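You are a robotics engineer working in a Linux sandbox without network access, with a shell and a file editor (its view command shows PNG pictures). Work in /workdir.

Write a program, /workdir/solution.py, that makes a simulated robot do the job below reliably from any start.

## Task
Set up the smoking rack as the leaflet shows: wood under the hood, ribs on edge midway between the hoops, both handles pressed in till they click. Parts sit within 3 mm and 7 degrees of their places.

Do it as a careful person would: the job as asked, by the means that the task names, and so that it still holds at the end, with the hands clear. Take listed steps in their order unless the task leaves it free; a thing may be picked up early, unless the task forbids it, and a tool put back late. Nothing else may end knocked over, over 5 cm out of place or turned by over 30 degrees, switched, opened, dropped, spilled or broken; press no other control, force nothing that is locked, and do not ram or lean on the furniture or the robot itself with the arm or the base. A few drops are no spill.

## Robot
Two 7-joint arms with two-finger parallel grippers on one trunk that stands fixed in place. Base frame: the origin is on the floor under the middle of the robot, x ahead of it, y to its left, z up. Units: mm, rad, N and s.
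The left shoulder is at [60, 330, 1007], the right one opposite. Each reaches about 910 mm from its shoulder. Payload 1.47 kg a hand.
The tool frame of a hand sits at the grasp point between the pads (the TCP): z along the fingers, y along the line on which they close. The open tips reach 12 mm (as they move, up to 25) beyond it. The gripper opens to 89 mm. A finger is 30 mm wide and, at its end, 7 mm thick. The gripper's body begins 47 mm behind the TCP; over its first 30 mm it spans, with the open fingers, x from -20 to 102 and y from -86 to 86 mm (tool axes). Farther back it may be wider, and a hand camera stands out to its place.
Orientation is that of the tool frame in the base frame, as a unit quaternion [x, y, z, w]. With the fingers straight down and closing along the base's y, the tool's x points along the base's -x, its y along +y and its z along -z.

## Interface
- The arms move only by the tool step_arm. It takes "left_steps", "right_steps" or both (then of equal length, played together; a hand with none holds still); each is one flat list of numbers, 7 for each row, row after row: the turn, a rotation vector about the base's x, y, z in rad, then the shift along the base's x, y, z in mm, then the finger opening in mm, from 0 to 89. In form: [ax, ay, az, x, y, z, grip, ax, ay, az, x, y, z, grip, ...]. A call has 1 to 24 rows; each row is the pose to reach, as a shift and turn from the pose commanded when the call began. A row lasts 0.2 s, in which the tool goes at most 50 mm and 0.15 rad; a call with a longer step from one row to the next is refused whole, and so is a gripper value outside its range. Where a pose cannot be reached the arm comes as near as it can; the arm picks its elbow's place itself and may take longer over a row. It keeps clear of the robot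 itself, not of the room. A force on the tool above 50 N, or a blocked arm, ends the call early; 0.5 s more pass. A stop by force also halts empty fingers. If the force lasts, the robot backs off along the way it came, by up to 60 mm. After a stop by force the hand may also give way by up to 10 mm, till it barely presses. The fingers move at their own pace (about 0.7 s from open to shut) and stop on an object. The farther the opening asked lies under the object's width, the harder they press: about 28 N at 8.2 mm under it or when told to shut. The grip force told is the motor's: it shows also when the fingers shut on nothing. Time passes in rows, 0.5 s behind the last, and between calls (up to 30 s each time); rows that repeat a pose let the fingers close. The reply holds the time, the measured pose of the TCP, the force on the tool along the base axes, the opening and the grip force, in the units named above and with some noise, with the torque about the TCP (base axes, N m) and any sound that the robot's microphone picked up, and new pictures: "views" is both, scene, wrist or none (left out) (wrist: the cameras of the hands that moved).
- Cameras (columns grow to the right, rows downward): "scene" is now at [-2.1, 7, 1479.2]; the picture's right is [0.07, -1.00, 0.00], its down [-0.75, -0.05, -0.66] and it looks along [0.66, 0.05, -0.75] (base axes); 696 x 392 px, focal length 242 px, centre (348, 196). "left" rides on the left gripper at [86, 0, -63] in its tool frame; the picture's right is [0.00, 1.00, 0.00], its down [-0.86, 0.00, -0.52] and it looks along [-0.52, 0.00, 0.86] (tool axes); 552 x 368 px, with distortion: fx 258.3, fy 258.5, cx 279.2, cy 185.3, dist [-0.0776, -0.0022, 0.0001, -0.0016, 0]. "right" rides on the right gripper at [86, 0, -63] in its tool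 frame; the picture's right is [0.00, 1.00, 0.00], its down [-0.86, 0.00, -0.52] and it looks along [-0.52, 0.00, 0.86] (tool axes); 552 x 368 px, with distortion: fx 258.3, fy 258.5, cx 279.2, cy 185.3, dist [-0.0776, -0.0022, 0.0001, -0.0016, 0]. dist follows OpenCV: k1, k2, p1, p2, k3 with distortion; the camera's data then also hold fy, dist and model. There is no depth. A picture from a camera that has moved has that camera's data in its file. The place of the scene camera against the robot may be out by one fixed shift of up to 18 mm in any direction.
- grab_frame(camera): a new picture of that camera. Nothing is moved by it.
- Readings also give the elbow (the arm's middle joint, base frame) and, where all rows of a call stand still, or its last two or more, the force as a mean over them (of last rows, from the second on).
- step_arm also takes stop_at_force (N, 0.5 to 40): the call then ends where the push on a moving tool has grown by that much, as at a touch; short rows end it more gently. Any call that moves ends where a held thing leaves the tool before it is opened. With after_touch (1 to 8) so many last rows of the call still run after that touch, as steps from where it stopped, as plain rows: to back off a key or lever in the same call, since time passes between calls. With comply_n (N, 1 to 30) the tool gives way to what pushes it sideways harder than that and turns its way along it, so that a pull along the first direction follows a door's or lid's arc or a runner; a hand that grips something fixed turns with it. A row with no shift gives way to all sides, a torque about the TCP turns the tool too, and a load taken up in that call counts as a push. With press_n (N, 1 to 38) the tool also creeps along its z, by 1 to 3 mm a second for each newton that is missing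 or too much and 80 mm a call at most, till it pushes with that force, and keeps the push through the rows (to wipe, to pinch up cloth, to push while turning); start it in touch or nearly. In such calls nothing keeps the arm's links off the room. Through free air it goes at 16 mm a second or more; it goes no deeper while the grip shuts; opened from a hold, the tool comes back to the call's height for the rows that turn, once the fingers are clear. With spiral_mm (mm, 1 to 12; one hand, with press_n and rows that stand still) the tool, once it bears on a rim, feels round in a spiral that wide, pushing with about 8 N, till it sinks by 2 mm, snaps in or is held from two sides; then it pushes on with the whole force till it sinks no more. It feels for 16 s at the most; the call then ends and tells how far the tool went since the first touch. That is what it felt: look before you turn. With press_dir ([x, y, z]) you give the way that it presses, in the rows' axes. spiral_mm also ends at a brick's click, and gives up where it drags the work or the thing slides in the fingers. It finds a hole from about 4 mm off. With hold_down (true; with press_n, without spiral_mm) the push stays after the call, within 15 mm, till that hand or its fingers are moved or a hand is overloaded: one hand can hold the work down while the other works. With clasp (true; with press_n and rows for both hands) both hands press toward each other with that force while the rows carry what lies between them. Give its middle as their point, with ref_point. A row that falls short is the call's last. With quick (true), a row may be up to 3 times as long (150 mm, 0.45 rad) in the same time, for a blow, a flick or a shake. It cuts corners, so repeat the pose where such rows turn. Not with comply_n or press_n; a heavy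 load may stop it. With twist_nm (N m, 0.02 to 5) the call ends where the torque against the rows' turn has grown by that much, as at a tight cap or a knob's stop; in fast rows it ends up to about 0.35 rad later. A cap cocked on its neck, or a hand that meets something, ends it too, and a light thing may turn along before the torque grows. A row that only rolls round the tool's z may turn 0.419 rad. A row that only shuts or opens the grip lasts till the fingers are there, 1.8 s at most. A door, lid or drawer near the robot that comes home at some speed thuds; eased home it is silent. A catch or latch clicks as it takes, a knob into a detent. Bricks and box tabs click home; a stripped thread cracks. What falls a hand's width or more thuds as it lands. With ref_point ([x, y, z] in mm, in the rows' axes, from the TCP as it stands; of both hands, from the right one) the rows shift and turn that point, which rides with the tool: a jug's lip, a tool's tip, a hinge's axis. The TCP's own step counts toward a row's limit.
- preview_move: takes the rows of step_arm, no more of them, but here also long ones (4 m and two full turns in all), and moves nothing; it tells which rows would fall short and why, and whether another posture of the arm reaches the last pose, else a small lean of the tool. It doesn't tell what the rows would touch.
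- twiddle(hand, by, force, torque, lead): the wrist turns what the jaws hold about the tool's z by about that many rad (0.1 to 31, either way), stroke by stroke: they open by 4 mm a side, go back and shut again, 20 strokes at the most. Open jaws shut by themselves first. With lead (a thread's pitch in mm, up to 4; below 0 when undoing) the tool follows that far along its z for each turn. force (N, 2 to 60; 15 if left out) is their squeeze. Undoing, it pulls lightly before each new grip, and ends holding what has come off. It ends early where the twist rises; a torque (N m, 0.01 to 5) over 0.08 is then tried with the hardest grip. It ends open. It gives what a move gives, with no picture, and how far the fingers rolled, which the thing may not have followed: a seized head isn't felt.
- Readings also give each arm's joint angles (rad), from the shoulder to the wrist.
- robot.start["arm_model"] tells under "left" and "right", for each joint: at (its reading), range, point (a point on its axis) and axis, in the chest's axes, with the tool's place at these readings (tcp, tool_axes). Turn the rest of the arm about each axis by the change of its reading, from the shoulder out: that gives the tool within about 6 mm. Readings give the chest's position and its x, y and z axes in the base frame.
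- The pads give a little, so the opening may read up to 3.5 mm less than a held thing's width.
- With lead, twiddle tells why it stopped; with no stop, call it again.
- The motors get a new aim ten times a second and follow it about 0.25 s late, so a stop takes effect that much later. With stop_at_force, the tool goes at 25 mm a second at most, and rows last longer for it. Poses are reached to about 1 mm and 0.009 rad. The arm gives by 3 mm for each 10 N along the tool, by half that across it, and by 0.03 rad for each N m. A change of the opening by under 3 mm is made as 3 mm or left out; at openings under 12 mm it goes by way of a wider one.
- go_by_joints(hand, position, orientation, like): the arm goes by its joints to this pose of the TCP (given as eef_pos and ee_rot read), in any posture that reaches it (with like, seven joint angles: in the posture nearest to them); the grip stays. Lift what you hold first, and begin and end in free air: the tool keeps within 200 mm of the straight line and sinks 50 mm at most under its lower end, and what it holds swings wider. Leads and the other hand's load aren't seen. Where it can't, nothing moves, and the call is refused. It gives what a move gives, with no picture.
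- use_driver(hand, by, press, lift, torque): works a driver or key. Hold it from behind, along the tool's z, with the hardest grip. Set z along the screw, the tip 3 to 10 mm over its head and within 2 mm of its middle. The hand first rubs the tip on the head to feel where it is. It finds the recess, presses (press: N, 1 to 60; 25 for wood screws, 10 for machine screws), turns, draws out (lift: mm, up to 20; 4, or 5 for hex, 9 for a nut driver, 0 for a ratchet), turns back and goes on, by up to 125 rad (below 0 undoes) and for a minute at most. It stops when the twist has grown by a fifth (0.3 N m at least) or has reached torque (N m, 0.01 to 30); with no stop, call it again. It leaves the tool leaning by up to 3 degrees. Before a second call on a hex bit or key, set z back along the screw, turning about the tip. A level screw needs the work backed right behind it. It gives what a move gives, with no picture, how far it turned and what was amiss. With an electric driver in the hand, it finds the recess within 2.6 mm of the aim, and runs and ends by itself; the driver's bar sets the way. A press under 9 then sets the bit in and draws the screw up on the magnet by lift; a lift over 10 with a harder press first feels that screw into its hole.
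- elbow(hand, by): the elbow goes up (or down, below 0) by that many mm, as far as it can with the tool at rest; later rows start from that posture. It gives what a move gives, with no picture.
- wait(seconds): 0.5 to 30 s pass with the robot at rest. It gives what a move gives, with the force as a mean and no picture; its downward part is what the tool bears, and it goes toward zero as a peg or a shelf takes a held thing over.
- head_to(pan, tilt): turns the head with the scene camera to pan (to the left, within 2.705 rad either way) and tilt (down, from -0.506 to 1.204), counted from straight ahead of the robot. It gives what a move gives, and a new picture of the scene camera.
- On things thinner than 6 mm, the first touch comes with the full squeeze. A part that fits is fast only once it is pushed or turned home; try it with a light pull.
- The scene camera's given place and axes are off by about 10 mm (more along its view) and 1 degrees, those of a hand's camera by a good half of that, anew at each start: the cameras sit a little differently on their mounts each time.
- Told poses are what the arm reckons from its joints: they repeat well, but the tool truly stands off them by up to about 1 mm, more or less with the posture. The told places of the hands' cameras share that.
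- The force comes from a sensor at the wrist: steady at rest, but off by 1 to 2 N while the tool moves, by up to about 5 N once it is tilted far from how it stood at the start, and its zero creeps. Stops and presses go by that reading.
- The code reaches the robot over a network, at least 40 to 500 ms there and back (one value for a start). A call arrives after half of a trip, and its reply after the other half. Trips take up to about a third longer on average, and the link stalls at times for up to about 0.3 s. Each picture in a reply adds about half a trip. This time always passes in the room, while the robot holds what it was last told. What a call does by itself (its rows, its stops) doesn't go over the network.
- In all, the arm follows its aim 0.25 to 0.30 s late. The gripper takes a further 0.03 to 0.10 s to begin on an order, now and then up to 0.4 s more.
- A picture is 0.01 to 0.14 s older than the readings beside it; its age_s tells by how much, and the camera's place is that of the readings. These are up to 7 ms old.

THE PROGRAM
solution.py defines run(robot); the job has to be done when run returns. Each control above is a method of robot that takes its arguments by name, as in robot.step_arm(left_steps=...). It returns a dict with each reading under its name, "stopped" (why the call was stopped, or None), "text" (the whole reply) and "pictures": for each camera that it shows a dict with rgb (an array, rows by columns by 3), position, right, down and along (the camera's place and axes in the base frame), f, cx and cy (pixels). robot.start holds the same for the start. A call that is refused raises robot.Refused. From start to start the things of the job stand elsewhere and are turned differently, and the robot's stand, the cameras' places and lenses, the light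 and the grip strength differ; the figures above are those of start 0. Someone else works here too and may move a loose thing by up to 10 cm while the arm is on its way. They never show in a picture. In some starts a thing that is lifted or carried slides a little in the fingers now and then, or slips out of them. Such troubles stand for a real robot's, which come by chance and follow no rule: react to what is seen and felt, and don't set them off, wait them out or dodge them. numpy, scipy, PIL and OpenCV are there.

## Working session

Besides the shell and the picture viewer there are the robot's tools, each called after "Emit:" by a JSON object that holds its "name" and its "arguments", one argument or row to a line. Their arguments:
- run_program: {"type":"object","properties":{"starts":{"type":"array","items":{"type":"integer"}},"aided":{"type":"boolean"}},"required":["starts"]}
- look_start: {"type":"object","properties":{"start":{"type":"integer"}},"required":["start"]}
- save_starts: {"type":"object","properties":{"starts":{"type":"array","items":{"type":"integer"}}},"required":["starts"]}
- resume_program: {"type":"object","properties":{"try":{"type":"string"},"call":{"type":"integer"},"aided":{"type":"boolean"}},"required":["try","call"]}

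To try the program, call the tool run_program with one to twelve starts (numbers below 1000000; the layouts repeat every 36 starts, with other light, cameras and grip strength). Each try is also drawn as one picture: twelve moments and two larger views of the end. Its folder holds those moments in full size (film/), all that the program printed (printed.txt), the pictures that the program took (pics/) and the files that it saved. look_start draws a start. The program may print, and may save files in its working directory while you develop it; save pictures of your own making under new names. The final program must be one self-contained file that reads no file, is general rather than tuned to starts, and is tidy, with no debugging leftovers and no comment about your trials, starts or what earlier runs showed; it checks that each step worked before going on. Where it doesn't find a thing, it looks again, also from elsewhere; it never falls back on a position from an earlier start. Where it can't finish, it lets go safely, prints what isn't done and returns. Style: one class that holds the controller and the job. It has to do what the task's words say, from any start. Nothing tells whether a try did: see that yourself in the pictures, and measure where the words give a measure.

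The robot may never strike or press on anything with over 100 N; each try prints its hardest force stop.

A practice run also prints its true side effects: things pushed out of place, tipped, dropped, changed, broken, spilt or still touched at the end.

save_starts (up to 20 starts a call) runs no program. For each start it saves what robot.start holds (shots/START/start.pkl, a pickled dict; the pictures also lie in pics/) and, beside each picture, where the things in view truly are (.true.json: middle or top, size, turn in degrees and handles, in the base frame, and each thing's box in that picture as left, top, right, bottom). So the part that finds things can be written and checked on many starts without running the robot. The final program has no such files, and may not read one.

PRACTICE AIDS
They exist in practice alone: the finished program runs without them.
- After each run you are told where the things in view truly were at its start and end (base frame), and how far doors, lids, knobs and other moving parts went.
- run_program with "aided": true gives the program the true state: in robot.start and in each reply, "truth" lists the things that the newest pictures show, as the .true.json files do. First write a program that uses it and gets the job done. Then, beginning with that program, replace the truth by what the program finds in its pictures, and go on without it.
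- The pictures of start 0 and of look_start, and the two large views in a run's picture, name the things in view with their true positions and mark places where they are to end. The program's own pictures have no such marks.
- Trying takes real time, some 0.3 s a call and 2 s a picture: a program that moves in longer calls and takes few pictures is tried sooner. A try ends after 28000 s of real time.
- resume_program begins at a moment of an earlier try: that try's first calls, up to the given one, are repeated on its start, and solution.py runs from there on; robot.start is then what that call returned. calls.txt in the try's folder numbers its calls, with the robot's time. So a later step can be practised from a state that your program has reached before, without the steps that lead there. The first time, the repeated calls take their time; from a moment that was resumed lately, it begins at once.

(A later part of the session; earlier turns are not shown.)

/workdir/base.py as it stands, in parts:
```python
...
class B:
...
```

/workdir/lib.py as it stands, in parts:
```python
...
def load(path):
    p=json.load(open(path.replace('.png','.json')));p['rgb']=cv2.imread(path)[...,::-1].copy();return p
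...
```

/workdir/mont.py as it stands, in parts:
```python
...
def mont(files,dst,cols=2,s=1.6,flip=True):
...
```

```bash
cd /workdir && cat vis.py geo.py he.py kin.py mont.py crop.py lib.py; ls runs runs/008*
```

```text
import numpy as np, cv2, pickle
from types import SimpleNamespace as NS
from scipy.spatial.transform import Rotation as Rot
def pose(xyz=(0,0,0),yaw=0.,rot=None):
    T=np.eye(4);T[:3,3]=xyz
    T[:3,:3]=Rot.from_euler('z',yaw,degrees=True).as_matrix() if rot is None else rot
    return T
def nudge(x):
    T=np.eye(4);T[:3,3]=x[:3];T[:3,:3]=cv2.Rodrigues(np.radians(np.asarray(x[3:6],float)))[0];return T
def inv(T):
    I=np.eye(4);I[:3,:3]=T[:3,:3].T;I[:3,3]=-T[:3,3]@T[:3,:3];return I
def app(T,P): return P@T[:3,:3].T+T[:3,3]
def vec(T): return np.r_[T[:3,3],np.degrees(Rot.from_matrix(T[:3,:3]).as_rotvec())]
def mkview(p):
    tool=pose(p['tcp'],rot=Rot.from_quat(p['quat']).as_matrix())
    cam=pose(p['position'],rot=Rot.from_matrix(np.c_[p['right'],p['down'],p['along']]).as_matrix())
    lab=cv2.cvtColor(p['rgb'].astype(np.float32)/255,cv2.COLOR_RGB2Lab)
    return NS(hand=p['hand'],tag=p['tag'],tool=tool,told=inv(tool)@cam,rgb=p['rgb'],lab=cv2.GaussianBlur(lab,(0,0),.7),f=np.array([p['f'],p['fy']]),c=np.array([p['cx'],p['cy']]),dist=np.array(p['dist']),opening=p['open'],
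      dark=cv2.dilate((cv2.GaussianBlur(lab[...,0],(0,0),1.5)<22).astype(np.uint8),np.ones((9,9)))>0)
def pix(v,C):
    z=np.maximum(C[:,2],1e-3);x=C[:,0]/z;y=C[:,1]/z;r=np.minimum(x*x+y*y,3.3);k1,k2,p1,p2,k3=v.dist
    g=1+r*(k1+r*(k2+r*k3))
    return np.stack([x*g+2*p1*x*y+p2*(r+2*x*x),y*g+p1*(r+2*y*y)+2*p2*x*y],1)*v.f+v.c
def search(v,uv,n,reach):
    s=np.arange(-reach-1,reach+1.01,.5)
    m=(uv[:,None]+n[:,None]*s[:,None]).astype(np.float32)
    t=np.stack([-n[:,1],n[:,0]],1)[:,None].astype(np.float32)
    prof=sum(cv2.remap(v.lab,m+k*t,None,cv2.INTER_CUBIC,borderMode=cv2.BORDER_REPLICATE) for k in(-1,0,1))/3
    g=np.linalg.norm(prof[:,2:]-prof[:,:-2],axis=2);s=s[1:-1]
    pk=(g[:,1:-1]>=g[:,2:])&(g[:,1:-1]>g[:,:-2])
    sc=pk*np.minimum(g[:,1:-1],6+.2*g[:,1:-1])*np.exp(-.5*(s[1:-1]/(.6*reach))**2)
    i=sc.argmax(1)+1;r=np.arange(len(i));a,b,c=g[r,i-1],g[r,i],g[r,i+1]
    off=s[i]+np.clip(.25*(a-c)/np.minimum(a-2*b+c,-1e-6),-.25,.25)
    return off,np.where(sc.max(1)>0,b,0)
def match(v,M,P,Tn,reach,dark=True):
    uv=pix(v,app(M,P));d=pix(v,app(M,P+.2*Tn))-uv;d/=np.linalg.norm(d,axis=1,keepdims=True)+1e-9
    n=np.stack([-d[:,1],d[:,0]],1);h,w=v.dark.shape
    ok=(uv>3).all(1)&(uv<[w-4,h-4]).all(1)
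    if dark: ok[ok]=~v.dark[uv[ok,1].round().astype(int),uv[ok,0].round().astype(int)]
    idx=np.flatnonzero(ok)
    if not len(idx): return idx,uv[:0],n[:0],np.zeros(0)
    off,g=search(v,uv[ok],n[ok],reach)
    return idx,uv[ok]+n[ok]*off[:,None],n[ok],np.clip((g-1)/4,0,1)
def gn(res,x,prior,w,scale,its=3,x0=None):
    x0=np.zeros_like(x) if x0 is None else x0
    for _ in range(its):
        r=res(x);J=np.stack([(res(x+e*1e-3)-r)/1e-3 for e in np.eye(len(x))],1)
        W=w/(1+(r/scale)**2)**2
        H=J.T@(J*W[:,None])+np.diag(1/prior**2)
        x=x-np.linalg.solve(H,J.T@(W*r)+(x-x0)/prior**2)
    return x,H
def draw(v,uvs,s=2,box=None):
    im=cv2.resize(v.rgb[...,::-1],None,fx=s,fy=s,interpolation=cv2.INTER_CUBIC)
    for uv,col in uvs:
        for q in (uv+.5)*s-.5:
            if abs(q).max()<1e4: cv2.circle(im,(int(q[0]*16),int(q[1]*16)),12,col,-1,cv2.LINE_AA,4)
    return im if box is None else im[int(box[1]*s):int(box[3]*s),int(box[0]*s):int(box[2]*s)]
def line(a,b,step=3):
    a,b=np.array(a,float),np.array(b,float);L=np.linalg.norm(b-a);n=max(1,int(L/step));t=(np.arange(n)+.5)/n
    return np.c_[a+(b-a)*t[:,None],np.tile((b-a)/L,(n,1))]
def ring(c,r,n=20,a0=0,span=2*np.pi):
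    a=a0+(np.arange(n)+.5)/n*span
    return np.stack([c[0]+r*np.cos(a),c[1]+r*np.sin(a),c[2]+0*a,-np.sin(a),np.cos(a),0*a],1)
from vis import *
from mont import mont
G0=dict(pitch=44.6,u0=-62.8,uh=148.1,vh=55.8,ro=7.5,ri=4.8,zf=5.3,lu=-104.5,lw=18.8,lt=1.4,cp=37.6,lz=16.3,rz=16.3,rt=1.4,ru=159.5,rv=88.7,rimz=13)
names=list(G0)
def model(g,eye):
    g=NS(**dict(zip(names,g)));E=[];K=[]
    S=[(g.u0+g.pitch*i,s*35.5) for i in range(5) for s in(-1,1)]+[(a*g.uh,s*g.vh) for a in(-1,1) for s in(-1,1)]
    S0=[(-62+44.5*i,s*35.5) for i in range(5) for s in(-1,1)]+[(a*148,s*55.5) for a in(-1,1) for s in(-1,1)]
    def add(e,k): E.append(e);K.extend([k]*len(e))
    for (u,v),(a,b) in zip(S,S0):
        add(ring((u,v,19),g.ro,24),0);add(ring((u,v,19),g.ri,12),1)
        d=eye[:2]-[a,b];an=np.arctan2(d[1],d[0])
        if np.linalg.norm(d)/eye[2]>.25:
            add(ring((u,v,g.zf),g.ro,8,an-1.2,2.4),2)
            for s in(-1,1):
                p=np.array([u,v])+g.ro*np.array([np.cos(an+s*1.5),np.sin(an+s*1.5)])
                add(np.array([[*p,z,0,0,1] for z in(5,9,13)]),3)
    for s in(-1,1):
        for t in(-1,1):
            u=g.lu+s*g.lw+t*g.lt;side=(eye[0]+106-s*19)*t/eye[2]
            add(np.array([[u,v,g.lz,0,1,0] for v in np.arange(-70,71,4)]),4)
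            if side>.15: add(np.array([[u,38*i+v,g.zf,0,1,0] for i in(-1.5,-.5,.5,1.5) for v in(-9,-3,3,9)]),6)
    for i in range(-2,3):
        for t in(-1,1):
            v=i*g.cp+t*g.rt;side=(eye[1]-38*i)*t/eye[2]
            add(np.array([[g.lu+u,v,g.rz,1,0,0] for u in np.arange(-12,13,3)]),5)
            if side>.15: add(np.array([[g.lu+u,v,g.zf,1,0,0] for u in np.arange(-9,10,3)]),7)
    for s in(-1,1):
        add(np.array([[u,s*g.rv,g.rimz,1,0,0] for u in np.arange(-140,141,8)]),8)
        add(np.array([[s*g.ru,v,g.rimz,0,1,0] for v in np.arange(-36,37,6)]),9)
    return np.vstack(E),np.array(K)
def fitview(v,T,g,prior=np.array([10,10,10,2,2,2.])):
    cam=v.tool@v.told;M0=inv(cam)@T
    E,K=model(g,inv(M0)[:3,3]);P,Tn=E[:,:3],E[:,3:]
    gx=cv2.Scharr(v.lab[...,0],-1,1,0)/32;gy=cv2.Scharr(v.lab[...,0],-1,0,1)/32
    mag=np.minimum(np.hypot(gx,gy),6)*~v.dark;mag=cv2.GaussianBlur(mag,(0,0),1)-cv2.GaussianBlur(mag,(0,0),6)
    a2=2*np.arctan2(gy,gx);mm=np.minimum(np.hypot(gx,gy),4)*~v.dark;ori2=cv2.GaussianBlur(np.dstack([mm*np.cos(a2),mm*np.sin(a2)]),(0,0),.8)
    best=(-1e9,)
    for dz in range(-16,17,3):
      for yaw in(-1.5,0,1.5):
        sh=np.array([[dx,dy,dz] for dx in np.arange(-16,17,1.5) for dy in np.arange(-16,17,1.5)])
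        Q=app(nudge([0,0,0,0,0,yaw]),P[::3])
        uv=pix(v,app(M0,(Q[None]+sh[:,None]).reshape(-1,3))).reshape(len(sh),-1,2).astype(np.float32)
        d=pix(v,app(M0,Q+.2*Tn[::3]))-pix(v,app(M0,Q));an=np.arctan2(d[:,1],d[:,0])+np.pi/2
        m=cv2.remap(ori2,uv,None,cv2.INTER_LINEAR);sc=((m[...,0]*np.cos(2*an)+m[...,1]*np.sin(2*an))*np.where(K[::3]<4,1,.4)).sum(1)
        if sc.max()>best[0]: best=(sc.max(),np.r_[sh[sc.argmax()],0,0,yaw])
    x=best[1]
    for reach in(3,3,2,2,1.5,1.5):
        idx,tg,n,w=match(v,M0@nudge(x),P,Tn,reach)
        x,H=gn(lambda x:((pix(v,app(M0@nudge(x),P[idx]))-tg)*n).sum(1),x,prior,w,reach/2)
    return M0@nudge(x)
if __name__=='__main__':
    V=[]
    for s,c,yaw in((1,(706,-5),-90),(6,(701,-20),93),(12,(690,-139),-97)):
        for p in pickle.load(open(f'runs/005_start{s}/log.pkl','rb')):
            if p['tag']=='pan': v=mkview(p);v.T=pose((*c,740),yaw);v.s=s;V.append(v)
    g=np.array(list(G0.values()),float)
    for v in V: v.M=fitview(v,v.T,g)
    for it in range(8):
        Hs=np.diag(np.ones(len(g))*.1);bs=np.zeros(len(g));st=[];rs=[]
        for v in V:
            eye=inv(v.M)[:3,3];E,K=model(g,eye)
            idx,tg,n,w=match(v,v.M,E[:,:3],E[:,3:],2 if it<4 else 1.5)
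            f=lambda x,g:((pix(v,app(v.M@nudge(x),model(g,eye)[0][idx,:3]))-tg)*n).sum(1)
            r=f(np.zeros(6),g);W=w/(1+(r/1)**2)**2
            A=np.stack([(f(e*1e-3,g)-r)/1e-3 for e in np.eye(6)],1);B=np.stack([(f(np.zeros(6),g+e*1e-3)-r)/1e-3 for e in np.eye(len(g))],1)
            Ai=np.linalg.inv(A.T@(A*W[:,None])+np.eye(6)*.01);AB=A.T@(B*W[:,None]);Ar=A.T@(W*r)
            Hs+=B.T@(B*W[:,None])-AB.T@Ai@AB;bs+=B.T@(W*r)-AB.T@Ai@Ar;st.append((Ai,AB,Ar));rs.append(np.c_[K[idx],w,r])
        dg=-np.linalg.solve(Hs,bs);g=g+dg
        for v,(Ai,AB,Ar) in zip(V,st): v.M=v.M@nudge(-Ai@(Ar+AB@dg))
        rs=np.vstack(rs)
    print(dict(zip(names,g.round(2).tolist())))
    for k in range(10):
        q=rs[rs[:,0]==k];print(k,len(q),(q[:,1]>.5).mean().round(2),np.median(abs(q[q[:,1]>.5,2])).round(2))
    pickle.dump((g,V),open('geo.pkl','wb'))
    mont([draw(v,[(pix(v,app(v.M,model(g,inv(v.M)[:3,3])[0][:,:3])),(0,0,255))],3,(60,0,500,300)) for v in (V[6],V[14+16])],'v/a.png',1,1,False)
from vis import *
from scipy.optimize import least_squares
g,V=pickle.load(open('geo.pkl','rb'))
np.set_printoptions(precision=2,suppress=True,linewidth=160)
Q=np.array([[u,v,19.] for u in(-60,60) for v in(-50,50)])
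for s in(1,6,12):
  for h in('left','right'):
    W=[v for v in V if v.s==s and v.hand==h]
    for free in (0,1):
      def f(x):
        return np.concatenate([(app(v.tool@v.told@nudge(x[:6])@v.M,Q)-app(v.T@nudge(x[6:12]),Q)).ravel() if not free else
           (app(v.tool@v.told@nudge(x[:6]),app(v.M,Q)*(1+x[12]/100))-app(v.T@nudge(x[6:12]),Q*(1+x[12]/100))).ravel() for v in W]+[x[12:]*1e-3])
      r=least_squares(f,np.zeros(13),loss='soft_l1',f_scale=.5)
      print(s,h,'mount',r.x[:6],'pan',r.x[6:12],'scale%',r.x[12].round(2),'rms',np.sqrt((r.fun[:-1].reshape(len(W),-1)**2).mean(1)))
import numpy as np,pickle
from scipy.spatial.transform import Rotation as Rot
from scipy.optimize import least_squares
def ori(yaw=0,pitch=0,roll=0):
    return Rot.from_euler('ZYX',[yaw,-pitch,180+roll],degrees=True)
def fk(m,q):
    R=np.eye(3);t=np.zeros(3)
    for a,p,d in zip(m['axis'],m['point'],np.array(q)-m['at']):
        r=Rot.from_rotvec(np.array(a)/np.linalg.norm(a)*d).as_matrix();p=np.array(p)
        t=t+R@(p-r@p);R=R@r
    return R@m['tcp']+t+[0,0,1007],R@np.array(m['tool_axes']).T
def ik(m,p,R,q0):
    lo,hi=np.array(m['range']).T
    def f(q):
        a,b=fk(m,q);return np.r_[a-p,200*Rot.from_matrix(b@R.as_matrix().T).as_rotvec(),.3*(q-q0),3*q[2]]
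    s=least_squares(f,q0,bounds=(lo,hi));return s.x,np.linalg.norm(s.fun[:6])
if __name__=='__main__':
    d=pickle.load(open('shots/0/start.pkl','rb'))
    print(ori(0,30).as_matrix().round(2))
    for h,sg in(('left',1),('right',-1)):
        m=d['arm_model'][h]
        for p,o in [((480,330,1000),(0,30)),((700,330,790),(0,30)),((700,0,790),(0,0)),((700,-100,790),(0,30)),((700,-160,790),(0,30)),((700,-200,790),(0,45)),((540,0,770),(0,0)),((560,300,790),(-90,30)),((560,300,790),(90,30)),((846,253,770),(0,30))]:
            q,e=ik(m,np.array(p)*[1,sg,1],ori(o[0]*sg,o[1]),np.array([0,.3,0,1.6,0,1,0]))
            print(h,p,o,q.round(2),round(e,1))
import sys,cv2,numpy as np
def mont(files,dst,cols=2,s=1.6,flip=True):
    ims=[]
    for f in files:
        im=cv2.imread(f) if isinstance(f,str) else f.copy()
        if flip: im=im[::-1,::-1].copy()
        im=cv2.resize(im,None,fx=s,fy=s,interpolation=cv2.INTER_CUBIC)
        if isinstance(f,str): cv2.putText(im,f.split('/')[-1][:-4],(5,18),0,.6,(0,255,255),2)
        ims.append(im)
    h=max(i.shape[0] for i in ims);w=max(i.shape[1] for i in ims)
    ims=[cv2.copyMakeBorder(i,0,h-i.shape[0],0,w-i.shape[1],0) for i in ims]
    while len(ims)%cols: ims.append(np.zeros_like(ims[0]))
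    cv2.imwrite(dst,np.vstack([np.hstack(ims[i:i+cols]) for i in range(0,len(ims),cols)]))
if __name__=='__main__':
    a=sys.argv;mont(a[4:],a[1],int(a[2]),float(a[3]))
import sys,cv2
def crop(src,dst,x0,y0,x1,y1,s):
    im=cv2.imread(src)[y0:y1,x0:x1]
    cv2.imwrite(dst,cv2.resize(im,None,fx=s,fy=s,interpolation=cv2.INTER_CUBIC))
if __name__=='__main__':
    a=sys.argv
    crop(a[1],a[2],*map(int,a[3:7]),float(a[7]))
import numpy as np, cv2, json, pickle, glob
from scipy.spatial.transform import Rotation as Rot
def ray(p,uv):
    uv=np.atleast_2d(np.array(uv,float))
    if 'dist' in p:
        K=np.array([[p['f'],0,p['cx']],[0,p['fy'],p['cy']],[0,0,1]])
        n=cv2.undistortPointsIter(uv[:,None],K,np.array(p['dist'],float),None,None,(3,50,1e-9))[:,0]
    else: n=(uv-[p['cx'],p['cy']])/p['f']
    return n[:,:1]*np.array(p['right'])+n[:,1:]*np.array(p['down'])+np.array(p['along'])
def onz(p,uv,z):
    d=ray(p,uv);o=np.array(p['position'])
    return o+d*((z-o[2])/d[:,2:])
def load(path):
    p=json.load(open(path.replace('.png','.json')));p['rgb']=cv2.imread(path)[...,::-1].copy();return p
def proj(p,X):
    d=np.atleast_2d(X)-np.array(p['position'])
    z=d@np.array(p['along']);x=d@np.array(p['right'])/z;y=d@np.array(p['down'])/z
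    if 'dist' in p:
        k1,k2,p1,p2,k3=p['dist'];r=x*x+y*y;g=1+k1*r+k2*r*r
        x,y=x*g+2*p1*x*y+p2*(r+2*x*x),y*g+p1*(r+2*y*y)+2*p2*x*y
    return np.stack([p['f']*x+p['cx'],p.get('fy',p['f'])*y+p['cy']],-1)
def rect(p,c,yaw,z,u0,u1,v0,v1,s):
    U,V=np.meshgrid(np.arange(u0,u1,1/s),np.arange(v1,v0,-1/s));a=np.radians(yaw)
    X=np.stack([c[0]+U*np.cos(a)-V*np.sin(a),c[1]+U*np.sin(a)+V*np.cos(a),U*0+z],-1)
    m=proj(p,X.reshape(-1,3)).reshape(*U.shape,2).astype(np.float32)
    return cv2.remap(p['rgb'],m[...,0],m[...,1],cv2.INTER_CUBIC)[...,::-1].copy()
runs:
004_start0
005_start1
005_start12
005_start6
006_start1
007_start1
008_start1

runs/008_start1:
calls.txt
film
film.png
log.pkl
pics
printed.txt
solution.py
```

View /workdir/start0/pics/000_scene.png

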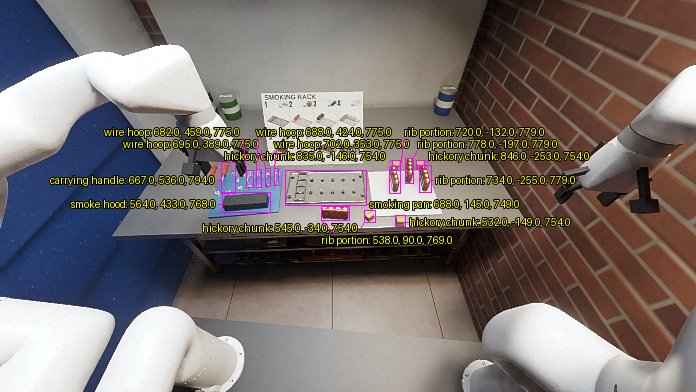

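```bash
cd /workdir && cat runs/008_start1/printed.txt | cut -c1-200 | tail -50; cat runs/008_start1/calls.txt | tail -30 | cut -c1-200; ls v; ls runs/008_start1/pics
```

```text
cmd 0.0 [ 0.1 -0.1  6.1] [-3.8, -0.2, 8.1] [0.01, -0.14, 0.0] [[706.0, 57.0, 776.0]]  [] ['pictures']
cmd -1.5 [ 0.1 -0.2  5.7] [-5.1, 0.0, 10.1] [0.08, -0.12, 0.04] [[706.0, 57.0, 776.0]]  [] ['pictures']
cmd -3.0 [0.4 0.1 3.7] [-5.1, 0.8, 10.4] [0.06, 0.09, 0.01] [[707.0, 57.0, 774.0]]  [] ['pictures']
cmd -4.5 [ 0.1 -0.3  1.9] [-4.8, 0.8, 9.1] [0.06, -0.11, 0.02] [[706.0, 57.0, 772.0]]  [] ['pictures']
cmd -6.0 [-0.2 -0.3  0.5] [-4.9, 0.3, 9.6] [0.01, -0.12, 0.02] [[706.0, 57.0, 771.0]]  [] ['pictures']
cmd -7.5 [-0.3 -0.3 -0.3] [-6.0, 0.7, 11.0] [0.03, -0.1, 0.02] [[707.0, 57.0, 770.0]]  [] ['pictures']
cmd -9.0 [-0.3 -0.5 -0.3] [-5.8, 0.5, 11.2] [0.0, -0.31, 0.05] [[707.0, 57.0, 770.0]]  [] ['pictures']
cmd -10.5 [-0.3 -0.5 -0.3] [-8.1, 1.7, 14.6] [0.04, -0.05, 0.04] [[707.0, 57.0, 770.0]]  [] ['pictures']
cmd -12.0 [-0.3 -0.5 -0.3] [-8.8, 2.3, 16.0] [0.03, 0.0, 0.03] [[707.0, 57.0, 770.0]]  [] ['pictures']
cmd -13.5 [ 0.1 -0.7 -0.5] [-9.1, 2.4, 18.1] [0.05, 0.06, 0.02] [[707.0, 57.0, 770.0]]  [] ['pictures']
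cmd -15.0 [ 0.1 -0.7 -0.5] [-8.7, 2.6, 19.2] [0.04, 0.07, 0.02] [[707.0, 57.0, 770.0]]  [] ['pictures']
cmd -16.5 [ 0.1 -0.7 -0.5] [-10.5, 3.5, 21.8] [0.05, 0.06, 0.01] [[707.0, 57.0, 770.0]]  [] ['pictures']
cmd -18.0 [ 0.3 -1.1 -0.8] [-10.7, 3.0, 22.7] [0.08, 0.02, 0.04] [[707.0, 56.0, 770.0]]  [] ['pictures']
cmd -19.5 [ 0.5 -1.3 -1. ] [-11.9, 3.0, 24.1] [0.07, 0.0, 0.04] [[707.0, 56.0, 770.0]]  [] ['pictures']
cmd -21.0 [ 0.8 -1.6 -1.5] [-12.2, 3.4, 25.6] [0.05, 0.0, 0.02] [[707.0, 56.0, 770.0]]  [] ['pictures']
hoop open [704.2  55.4 804.3] [0.0, -0.1, 0.5] 13.9 0.1 None []
handle grip [708.5 372.9 844. ] [-0.3, 0.0, 0.6] 16.1 28.5 None []
handle up [708.  373.  868.8] [-0.1, 0.1, -0.5] 16.1 28.0 None []
handle hover [703.1 141.1 856.5] [-0.2, -0.2, -0.1] 16.1 27.5 None []
cmd 16.5 [-0.3  0.1 16.3] [-0.4, -0.1, -0.5] [0.02, -0.06, 0.01] [[705.0, 141.0, 805.0]]  [] ['pictures']
cmd 15.0 [-0.2  0.1 14.9] [0.2, -0.1, -0.5] [0.01, 0.04, 0.01] [[705.0, 141.0, 804.0]]  [] ['pictures']
cmd 13.5 [-0.3  0.1 13.6] [0.3, 0.1, -0.2] [-0.01, 0.05, 0.01] [[705.0, 141.0, 803.0]]  [] ['pictures']
cmd 12.0 [-0.3  0.  12. ] [0.0, 0.1, -0.5] [-0.02, -0.02, 0.01] [[705.0, 141.0, 801.0]]  [] ['pictures']
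cmd 10.5 [ 0.1  0.  11. ] [0.4, -0.2, 0.5] [-0.04, -0.11, -0.01] [[706.0, 141.0, 800.0]]  [] ['pictures']
cmd 9.0 [ 0.1 -0.1  8.1] [0.5, -0.3, -0.8] [0.0, -0.06, 0.01] [[706.0, 141.0, 797.0]]  [] ['pictures']
cmd 7.5 [0.2 0.  7.2] [0.0, 0.0, -0.9] [-0.01, -0.07, 0.01] [[706.0, 141.0, 796.0]]  [] ['pictures']
cmd 6.0 [0.3 0.2 5.7] [-0.2, 0.1, -0.9] [-0.03, -0.07, 0.0] [[706.0, 141.0, 795.0]]  [] ['pictures']
cmd 4.5 [ 0.3 -0.2  4.6] [0.0, 0.1, -0.6] [-0.03, -0.01, 0.01] [[706.0, 141.0, 794.0]]  [] ['pictures']
cmd 3.0 [ 0.5 -0.2  3.2] [-0.1, -0.2, -0.6] [0.04, -0.01, 0.02] [[706.0, 141.0, 792.0]]  [] ['pictures']
cmd 1.5 [-0.  -0.1  1.9] [0.8, -0.2, -0.1] [0.02, -0.07, 0.01] [[706.0, 141.0, 791.0]]  [] ['pictures']
cmd 0.0 [ 0.1 -0.2  1.2] [-0.3, -0.2, 2.7] [0.07, -0.06, 0.02] [[706.0, 141.0, 790.0]]  [] ['pictures']
cmd -1.5 [ 0.3 -0.3  1.1] [-0.7, 0.1, 3.4] [0.04, -0.04, 0.01] [[706.0, 141.0, 790.0]]  [] ['pictures']
cmd -3.0 [ 0.2 -0.4  1.1] [-0.5, 0.3, 5.3] [0.05, 0.0, 0.0] [[706.0, 140.0, 790.0]]  [] ['pictures']
cmd -4.5 [ 0.3 -0.3  1.1] [-0.6, -0.1, 6.4] [0.04, 0.05, 0.0] [[706.0, 141.0, 790.0]]  [] ['pictures']
cmd -6.0 [ 0.6 -0.5  1. ] [-1.8, 0.8, 9.0] [0.11, 0.09, -0.04] [[706.0, 140.0, 790.0]]  [] ['pictures']
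cmd -7.5 [ 1.  -0.3  0.8] [-2.3, 0.4, 10.2] [0.1, 0.13, -0.01] [[707.0, 141.0, 790.0]]  [] ['pictures']
cmd -9.0 [ 1.5 -0.7  0.8] [-3.1, 1.2, 12.4] [0.12, 0.13, -0.03] [[707.0, 140.0, 790.0]]  [] ['pictures']
cmd -10.5 [ 1.6 -0.6  0.7] [-2.6, 0.7, 13.3] [0.1, 0.14, -0.01] [[707.0, 140.0, 790.0]]  [] ['pictures']
cmd -12.0 [ 2.  -0.7  0.6] [-2.9, 0.6, 14.2] [0.1, 0.11, 0.0] [[707.0, 140.0, 790.0]]  [] ['pictures']
cmd -13.5 [ 2.8 -0.9  0.3] [-3.1, 0.8, 16.4] [0.09, 0.01, -0.01] [[708.0, 140.0, 790.0]]  [] ['pictures']
cmd -15.0 [ 2.7 -1.   0.3] [-4.2, 1.1, 17.9] [0.11, 0.02, -0.01] [[708.0, 140.0, 790.0]]  [] ['pictures']
cmd -16.5 [ 2.8 -1.4  0.1] [-6.0, 1.3, 20.3] [0.11, -0.02, -0.01] [[708.0, 140.0, 790.0]]  [] ['pictures']
cmd -18.0 [ 2.7 -2.   0.2] [-6.8, 1.3, 21.7] [0.07, 0.0, 0.01] [[708.0, 140.0, 790.0]]  [] ['pictures']
cmd -19.5 [ 2.7 -2.2  0.2] [-7.6, 1.3, 22.9] [0.08, 0.0, 0.01] [[708.0, 140.0, 790.0]]  [] ['pictures']
cmd -21.0 [ 2.4 -3.9 -0.4] [-9.0, 0.7, 24.8] [0.07, -0.03, 0.04] [[708.0, 139.0, 790.0]]  [] ['pictures']
cmd -22.5 [ 2.4 -3.9 -0.5] [-10.0, 0.4, 26.2] [0.06, -0.03, 0.05] [[708.0, 139.0, 790.0]]  [] ['pictures']
cmd -24.0 [ 2.5 -3.9 -0.6] [-10.9, 0.8, 27.7] [0.03, -0.07, 0.07] [[708.0, 139.0, 790.0]]  [] ['pictures']
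cmd -25.5 [ 3.3 -3.9 -1.8] [-10.4, 1.2, 28.2] [-0.06, -0.08, 0.04] [[708.0, 139.0, 790.0]]  [] ['pictures']
cmd -27.0 [ 3.3 -3.9 -2.3] [-9.4, 1.0, 28.9] [-0.06, -0.11, 0.03] [[708.0, 139.0, 790.0]]  [] ['pictures']
handle open [707.2 137.2 837.3] [0.1, -0.3, -0.2] 24.5 0.0 None []
63 81.4 s step_arm
64 82.5 s step_arm
65 83.5 s step_arm
66 84.6 s step_arm
67 85.6 s step_arm
68 86.7 s step_arm
69 87.9 s step_arm
70 88.9 s step_arm
71 90.0 s step_arm
72 91.0 s step_arm
73 92.1 s step_arm
74 93.1 s step_arm
75 94.2 s step_arm
76 95.2 s step_arm
77 96.3 s step_arm
78 97.4 s step_arm
79 98.4 s step_arm
80 99.5 s step_arm
81 100.5 s step_arm
82 101.6 s step_arm
83 102.7 s step_arm
84 103.7 s step_arm
85 104.8 s step_arm
86 105.8 s step_arm
87 106.9 s step_arm
88 107.9 s step_arm
89 109.0 s step_arm
90 111.6 s step_arm
91 113.1 s step_arm
92 113.2 s grab_frame
a.png
b.png
c.png
c0.png
c1.png
l0.png
l1.png
000_left.json
000_left.png
000_right.json
000_right.png
000_scene.json
000_scene.png
019_left.json
019_left.png
055_left.json
055_left.png
071_left.json
071_left.png
112_left.json
112_left.png
```

```bash
cd /workdir && grep -n grab runs/008_start1/calls.txt; head -3 runs/008_start1/calls.txt
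cat > ex6.py <<'E'
def run(robot):
    h='left'
    print(robot.start['text'][-600:])
    def sh(r,tag):
        tt=[t['centre'] for t in r.get('truth',[]) if t['name'].endswith('handle') or t['name'].endswith('pan')]
        print(tag,r['t'],r['left_eef_pos'],r['left_ft_force'],r['left_opening'],r['stopped'],tt,[k for k in r if k not in K])
        print('   ',[l for l in r['text'].split('\n') if l.split(':')[0] not in K])
    r=robot.wait(seconds=.5);K=set(r);print(K);print(r['text'])
    r=robot.step_arm(left_steps=[0,0,0,0,0,-5,0,0,0,0,0,0,-10,0,0,0,0,0,0,-15,0]);sh(r,'down')
    for f in (10,20,30,38,38):
        r=robot.step_arm(left_steps=[0,0,0,0,0,0,0]*8,press_n=f,press_dir=[0,0,-1],views='wrist');sh(r,'press %d'%f)
    r=robot.step_arm(left_steps=[0,0,0,0,0,0,0]*2);sh(r,'rest')
    for i in range(6):
        r=robot.step_arm(left_steps=[0,0,0,0,0,3,0]*2,views='wrist');sh(r,'pull')
E
cat base.py ex6.py > solution.py
```

```text
15:15 23.9 s grab_frame
45:45 57.0 s grab_frame
58:58 76.0 s grab_frame
92:92 113.2 s grab_frame
1 3.8 s go_by_joints
2 7.2 s go_by_joints
3 8.2 s step_arm
```

Emit:
{"name": "resume_program", "arguments": {
  "try": "008_start1",
  "call": 57,
  "aided": true
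}}

```text
start 1: the program ran to its end; ended at 98 s after 14 calls; force stops 0; side effects: smoke handle0 is still touched; picture: runs/009_start1/film.png
truly, at the start (base frame, mm): smoking pan middle [706.0, -5.0, 749.0], turned -90.0 degrees; hickory chunk middle [547.0, -99.0, 754.0], turned 147.0 degrees; hickory chunk middle [572.0, -267.0, 764.0], turned -136.0 degrees; hickory chunk middle [578.0, -384.0, 764.0], turned -84.0 degrees; hickory chunk middle [617.0, -491.0, 754.0], turned -173.0 degrees; smoke hood middle [589.0, 292.0, 768.0], turned -1.0 degrees; wire hoop middle [708.0, 187.0, 775.0], turned -91.0 degrees; wire hoop middle [709.0, 223.0, 775.0], turned -91.0 degrees; wire hoop middle [709.0, 259.0, 775.0], turned -91.0 degrees; wire hoop middle [710.0, 295.0, 775.0], turned -91.0 degrees; wire hoop middle [710.0, 331.0, 775.0], turned -91.0 degrees; rib portion middle [733.0, -203.0, 779.0], turned -89.0 degrees; rib portion middle [698.0, -298.0, 779.0], turned -91.0 degrees; rib portion middle [697.0, -360.0, 779.0], turned -93.0 degrees; rib portion middle [696.0, -422.0, 779.0], turned -95.0 degrees; carrying handle middle [711.0, 373.0, 794.0], turned -91.0 degrees
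truly, at the end (base frame, mm): smoking pan middle [708.0, -6.0, 749.0], turned -90.0 degrees; hickory chunk middle [547.0, -99.0, 754.0], turned 147.0 degrees; hickory chunk middle [572.0, -267.0, 764.0], turned -136.0 degrees; hickory chunk middle [578.0, -384.0, 764.0], turned -84.0 degrees; hickory chunk middle [617.0, -491.0, 754.0], turned -173.0 degrees; smoke hood middle [589.0, 292.0, 768.0], turned -1.0 degrees; wire hoop middle [709.0, 55.0, 770.0], turned -90.0 degrees; wire hoop middle [709.0, 223.0, 775.0], turned -91.0 degrees; wire hoop middle [709.0, 259.0, 775.0], turned -91.0 degrees; wire hoop middle [710.0, 295.0, 775.0], turned -91.0 degrees; wire hoop middle [710.0, 331.0, 775.0], turned -91.0 degrees; rib portion middle [733.0, -203.0, 779.0], turned -89.0 degrees; rib portion middle [698.0, -298.0, 779.0], turned -91.0 degrees; rib portion middle [697.0, -360.0, 779.0], turned -93.0 degrees; rib portion middle [696.0, -422.0, 779.0], turned -95.0 degrees; carrying handle middle [709.0, 140.0, 789.0], turned -90.0 degrees
6.1 None [[707.0, -6.0, 749.0], [708.0, 140.0, 790.0]] ["left joints allow a turn about the tool's z of"]
    ["left joints allow a turn about the tool's z of: [4.014, -3.142]"]
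press 30 85.2 [706.6, 137.0, 837.5] [-10.6, 1.2, 28.6] 15.5 None [[707.0, -6.0, 749.0], [708.0, 139.0, 790.0]] ["left joints allow a turn about the tool's z of"]
    ["left joints allow a turn about the tool's z of: [4.014, -3.142]"]
press 38 87.5 [710.2, 139.4, 818.9] [-7.0, 3.7, 29.3] 15.5 None [[707.0, -6.0, 749.0], [707.0, 140.0, 789.0]] ["left joints allow a turn about the tool's z of", 'heard']
    ["left joints allow a turn about the tool's z of: [4.014, -3.142]", 'heard: snap']
press 38 89.8 [707.1, 139.1, 790.1] [-14.4, 5.0, 35.2] 2.8 None [[708.0, -6.0, 749.0], [709.0, 140.0, 789.0]] ["left joints allow a turn about the tool's z of"]
    ["left joints allow a turn about the tool's z of: [4.014, -3.142]"]
rest 91.0 [707.2, 139.1, 790.1] [-14.2, 5.0, 35.0] 2.8 None [[708.0, -6.0, 749.0], [709.0, 140.0, 789.0]] ["left joints allow a turn about the tool's z of"]
    ["left joints allow a turn about the tool's z of: [4.014, -3.142]"]
pull 92.0 [707.3, 139.0, 790.1] [-11.4, 4.2, 30.8] 2.8 None [[708.0, -6.0, 749.0], [709.0, 140.0, 789.0]] ["left joints allow a turn about the tool's z of"]
    ["left joints allow a turn about the tool's z of: [4.014, -3.142]"]
pull 93.2 [707.3, 139.0, 790.1] [-8.8, 3.2, 26.5] 2.8 None [[708.0, -6.0, 749.0], [709.0, 140.0, 789.0]] ["left joints allow a turn about the tool's z of"]
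    ["left joints allow a turn about the tool's z of: [4.014, -3.142]"]
pull 94.3 [707.2, 139.0, 790.1] [-6.0, 2.2, 22.2] 2.8 None [[708.0, -6.0, 749.0], [709.0, 140.0, 789.0]] ["left joints allow a turn about the tool's z of"]
    ["left joints allow a turn about the tool's z of: [4.014, -3.142]"]
pull 95.4 [707.2, 139.1, 790.2] [-3.0, 1.1, 18.0] 2.8 None [[708.0, -6.0, 749.0], [709.0, 140.0, 789.0]] ["left joints allow a turn about the tool's z of"]
    ["left joints allow a turn about the tool's z of: [4.014, -3.142]"]
pull 96.5 [707.1, 139.1, 790.2] [-1.0, 0.4, 15.2] 2.8 None [[708.0, -6.0, 749.0], [709.0, 140.0, 789.0]] ["left joints allow a turn about the tool's z of"]
    ["left joints allow a turn about the tool's z of: [4.014, -3.142]"]
pull 97.6 [706.9, 139.2, 790.2] [2.3, -0.9, 10.9] 2.8 None [[708.0, -6.0, 749.0], [709.0, 140.0, 789.0]] ["left joints allow a turn about the tool's z of"]
    ["left joints allow a turn about the tool's z of: [4.014, -3.142]"]
```

```bash
cd /workdir && cat runs/009_start1/printed.txt | cut -c1-260 | head -60
```

```text
ft_joint angles: [0.072, 0.642, 0.288, 1.567, -0.367, 0.73, 0.534]
left_elbow: [274.1, 300.1, 1210.9]
right_eef_pos: [560.0, -400.2, 979.8]
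right_ee_rot: [0.985, 0.001, 0.173, 0.0]
right_ft_force: [-0.2, 0.5, -0.5]
right_moment: [-0.06, -0.08, -0.03]
right_opening: 88.7
right_gripper_force: 0.1
right_joint angles: [-0.417, -0.117, 0.257, 2.246, 0.133, 0.668, -0.248]
right_elbow: [79.9, -324.0, 1304.1]
left joints allow a turn about the tool's z of: [3.84, -3.142]
chest position: [-0.1, -0.1, 1007.0]
chest axes: [[1.0, 0.0, 0.0], [0.0, 1.0, 0.0], [0.0, 0.0, 1.0]]
head pan, tilt: [-0.058, 0.831]
{'right_ft_force', 'right_moment', 'left_elbow', 'pictures', 'right_ee_rot', 'truth', 'left_joint angles', 'chest axes', 'right_opening', 'text', 'right_gripper_force', 'left_mean force', 'left_opening', 'chest position', 'right_mean force', 'left_ee_rot', 'le
t: 77.0
left_eef_pos: [703.3, 141.0, 856.6]
left_ee_rot: [0.991, 0.001, 0.13, 0.001]
left_ft_force: [-0.1, 0.0, -0.2]
left_mean force: [-0.14, -0.06, -0.22]
left_moment: [0.01, -0.01, 0.01]
left_opening: 16.1
left_gripper_force: 27.9
left_joint angles: [0.072, 0.642, 0.288, 1.567, -0.367, 0.73, 0.534]
left_elbow: [274.0, 299.9, 1212.1]
right_eef_pos: [560.0, -400.2, 979.8]
right_ee_rot: [0.985, 0.001, 0.173, 0.001]
right_ft_force: [-0.2, 0.4, -0.5]
right_mean force: [-0.12, 0.38, -0.5]
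right_moment: [-0.04, -0.07, -0.02]
right_opening: 88.7
right_gripper_force: 0.1
right_joint angles: [-0.417, -0.117, 0.257, 2.246, 0.133, 0.668, -0.248]
right_elbow: [79.9, -324.0, 1304.1]
chest position: [-0.1, -0.1, 1007.0]
chest axes: [[1.0, 0.0, 0.0], [0.0, 1.0, 0.0], [0.0, 0.0, 1.0]]
head pan, tilt: [-0.058, 0.831]
down 78.3 [703.3, 141.2, 841.8] [0.3, 0.1, -0.4] 16.1 None [[706.0, -6.0, 749.0], [706.0, 141.0, 792.0]] ["left joints allow a turn about the tool's z of"]
    ["left joints allow a turn about the tool's z of: [3.84, -3.142]"]
press 10 80.6 [704.6, 140.4, 840.2] [-2.9, 1.5, 9.5] 16.1 None [[706.0, -6.0, 749.0], [707.0, 141.0, 790.0]] ["left joints allow a turn about the tool's z of"]
    ["left joints allow a turn about the tool's z of: [3.84, -3.142]"]
press 20 82.9 [706.0, 139.2, 839.3] [-6.5, 1.6, 19.4] 16.1 None [[707.0, -6.0, 749.0], [708.0, 140.0, 790.0]] ["left joints allow a turn about the tool's z of"]
    ["left joints allow a turn about the tool's z of: [4.014, -3.142]"]
press 30 85.2 [706.6, 137.0, 837.5] [-10.6, 1.2, 28.6] 15.5 None [[707.0, -6.0, 749.0], [708.0, 139.0, 790.0]] ["left joints allow a turn about the tool's z of"]
    ["left joints allow a turn about the tool's z of: [4.014, -3.142]"]
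press 38 87.5 [710.2, 139.4, 818.9] [-7.0, 3.7, 29.3] 15.5 None [[707.0, -6.0, 749.0], [707.0, 140.0, 789.0]] ["left joints allow a turn about the tool's z of", 'heard']
    ["left joints allow a turn about the tool's z of: [4.014, -3.142]", 'heard: snap']
press 38 89.8 [707.1, 139.1, 790.1] [-14.4, 5.0, 35.2] 2.8 None [[708.0, -6.0, 749.0], [709.0, 140.0, 789.0]] ["left joints allow a turn about the tool's z of"]
    ["left joints allow a turn about the tool's z of: [4.014, -3.142]"]
rest 91.0 [707.2, 139.1, 790.1] [-14.2, 5.0, 35.0] 2.8 None [[708.0, -6.0, 749.0], [709.0, 140.0, 789.0]] ["left joints allow a turn about the tool's z of"]
    ["left joints allow a turn about the tool's z of: [4.014, -3.142]"]
pull 92.0 [707.3, 139.0, 790.1] [-11.4, 4.2, 30.8] 2.8 None [[708.0, -6.0, 749.0], [709.0, 140.0, 789.0]] ["left joints allow a turn about the tool's z of"]
    ["left joints allow a turn about the tool's z of: [4.014, -3.142]"]
pull 93.2 [707.3, 139.0, 790.1] [-8.8, 3.2, 26.5] 2.8 None [[708.0, -6.0, 749.0], [709.0, 140.0, 789.0]] ["left joints allow a turn about the tool's z of"]
    ["left joints allow a turn about the tool's z of: [4.014, -3.142]"]
pull 94.3 [707.2, 139.0, 790.1] [-6.0, 2.2, 22.2] 2.8 None [[708.0, -6.0, 749.0], [709.0, 140.0, 789.0]] ["left joints allow a turn about the tool's z of"]
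    ["left joints allow a turn about the tool's z of: [4.014, -3.142]"]
pull 95.4 [707.2, 139.1, 790.2] [-3.0, 1.1, 18.0] 2.8 None [[708.0, -6.0, 749.0], [709.0, 140.0, 789.0]] ["left joints allow a turn about the tool's z of"]
    ["left joints allow a turn about the tool's z of: [4.014, -3.142]"]
pull 96.5 [707.1, 139.1, 790.2] [-1.0, 0.4, 15.2] 2.8 None [[708.0, -6.0, 749.0], [709.0, 140.0, 789.0]] ["left joints allow a turn about the tool's z of"]
```

```bash
cd /workdir && rm geo.pkl && python3 -c "
import pickle
from mont import mont
import numpy as np
for s in (1,6,12):
    L=pickle.load(open(f'runs/005_start{s}/log.pkl','rb'))
    print(s,[(i,p['hand'][0],p['tag']) for i,p in enumerate(L)])
L=pickle.load(open('runs/005_start12/log.pkl','rb'))
for i,p in enumerate(L): print(i,p['tag'],np.round(p['position']),np.round(p['along'],2))
"
```

```text
1 [(0, 'l', 'survey'), (1, 'l', 'survey'), (2, 'l', 'pan'), (3, 'l', 'pan'), (4, 'l', 'pan'), (5, 'l', 'pan'), (6, 'l', 'pan'), (7, 'l', 'pan'), (8, 'l', 'pan'), (9, 'l', 'pan'), (10, 'l', 'mat'), (11, 'l', 'mat'), (12, 'l', 'mat'), (13, 'l', 'mat'), (14, 'l', 'mat'), (15, 'r', 'survey'), (16, 'r', 'survey'), (17, 'r', 'survey'), (18, 'r', 'pan'), (19, 'r', 'pan'), (20, 'r', 'pan'), (21, 'r', 'pan'), (22, 'r', 'pan'), (23, 'r', 'pan'), (24, 'r', 'pan'), (25, 'r', 'pan'), (26, 's', 'scene')]
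6 [(0, 'l', 'survey'), (1, 'l', 'survey'), (2, 'l', 'pan'), (3, 'l', 'pan'), (4, 'l', 'pan'), (5, 'l', 'pan'), (6, 'l', 'pan'), (7, 'l', 'pan'), (8, 'l', 'pan'), (9, 'l', 'pan'), (10, 'l', 'mat'), (11, 'l', 'mat'), (12, 'l', 'mat'), (13, 'l', 'mat'), (14, 'l', 'mat'), (15, 'r', 'survey'), (16, 'r', 'survey'), (17, 'r', 'survey'), (18, 'r', 'pan'), (19, 'r', 'pan'), (20, 'r', 'pan'), (21, 'r', 'pan'), (22, 'r', 'pan'), (23, 'r', 'pan'), (24, 'r', 'pan'), (25, 'r', 'pan'), (26, 's', 'scene')]
12 [(0, 'l', 'survey'), (1, 'l', 'survey'), (2, 'l', 'pan'), (3, 'l', 'pan'), (4, 'l', 'pan'), (5, 'l', 'pan'), (6, 'l', 'pan'), (7, 'l', 'pan'), (8, 'l', 'pan'), (9, 'l', 'pan'), (10, 'l', 'mat'), (11, 'l', 'mat'), (12, 'l', 'mat'), (13, 'l', 'mat'), (14, 'l', 'mat'), (15, 'r', 'survey'), (16, 'r', 'survey'), (17, 'r', 'survey'), (18, 'r', 'pan'), (19, 'r', 'pan'), (20, 'r', 'pan'), (21, 'r', 'pan'), (22, 'r', 'pan'), (23, 'r', 'pan'), (24, 'r', 'pan'), (25, 'r', 'pan'), (26, 's', 'scene')]
0 survey [ 662.  300. 1048.] [-0.02 -0.   -1.  ]
1 survey [ 663.  100. 1048.] [-0.02 -0.   -1.  ]
2 pan [662. -25. 997.] [-0.02  0.01 -1.  ]
3 pan [660. -10. 948.] [-0.02  0.01 -1.  ]
4 pan [613. -39. 939.] [-0.01  0.2  -0.98]
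5 pan [659.  57. 948.] [-0.02 -0.01 -1.  ]
6 pan [710.  30. 910.] [-0.44  0.06 -0.9 ]
7 pan [647.  -2. 946.] [ 0.24 -0.03 -0.97]
8 pan [673.  -5. 918.] [-0.02  0.   -1.  ]
9 pan [723.  35. 917.] [-0.03  0.   -1.  ]
10 mat [658. 174. 998.] [-0.02  0.   -1.  ]
11 mat [718. 174. 977.] [-0.02  0.   -1.  ]
12 mat [758. 154. 978.] [-0.02  0.   -1.  ]
13 mat [782. 274. 964.] [-0.28  0.   -0.96]
14 mat [616. 115. 969.] [ 0.    0.19 -0.98]
15 survey [ 661. -301. 1048.] [-0.02  0.01 -1.  ]
16 survey [ 662. -451. 1048.] [-0.02  0.   -1.  ]
17 survey [ 662. -100. 1048.] [-0.02 -0.   -1.  ]
18 pan [ 660. -145.  998.] [-0.02  0.01 -1.  ]
19 pan [ 665. -156.  948.] [-0.02 -0.01 -1.  ]
20 pan [ 627. -125.  939.] [-0.06 -0.18 -0.98]
21 pan [ 654. -224.  947.] [-0.02  0.01 -1.  ]
22 pan [ 708. -209.  911.] [-0.44  0.06 -0.9 ]
23 pan [ 645. -161.  945.] [ 0.23 -0.03 -0.97]
24 pan [ 671. -165.  918.] [-0.02  0.   -1.  ]
25 pan [ 721. -205.  918.] [-0.02  0.   -1.  ]
26 scene [  -4.  -22. 1480.] [ 0.65 -0.15 -0.74]
```

```bash
cd /workdir && python3 -c "
import pickle
from mont import mont
A=pickle.load(open('runs/005_start12/log.pkl','rb'));B=pickle.load(open('runs/005_start6/log.pkl','rb'))
mont([p['rgb'][...,::-1] for p in (A[0],A[15],A[11],B[0],B[15],B[3])],'v/a.png',3,1.2,False)
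"
```

```text
(no output)
```

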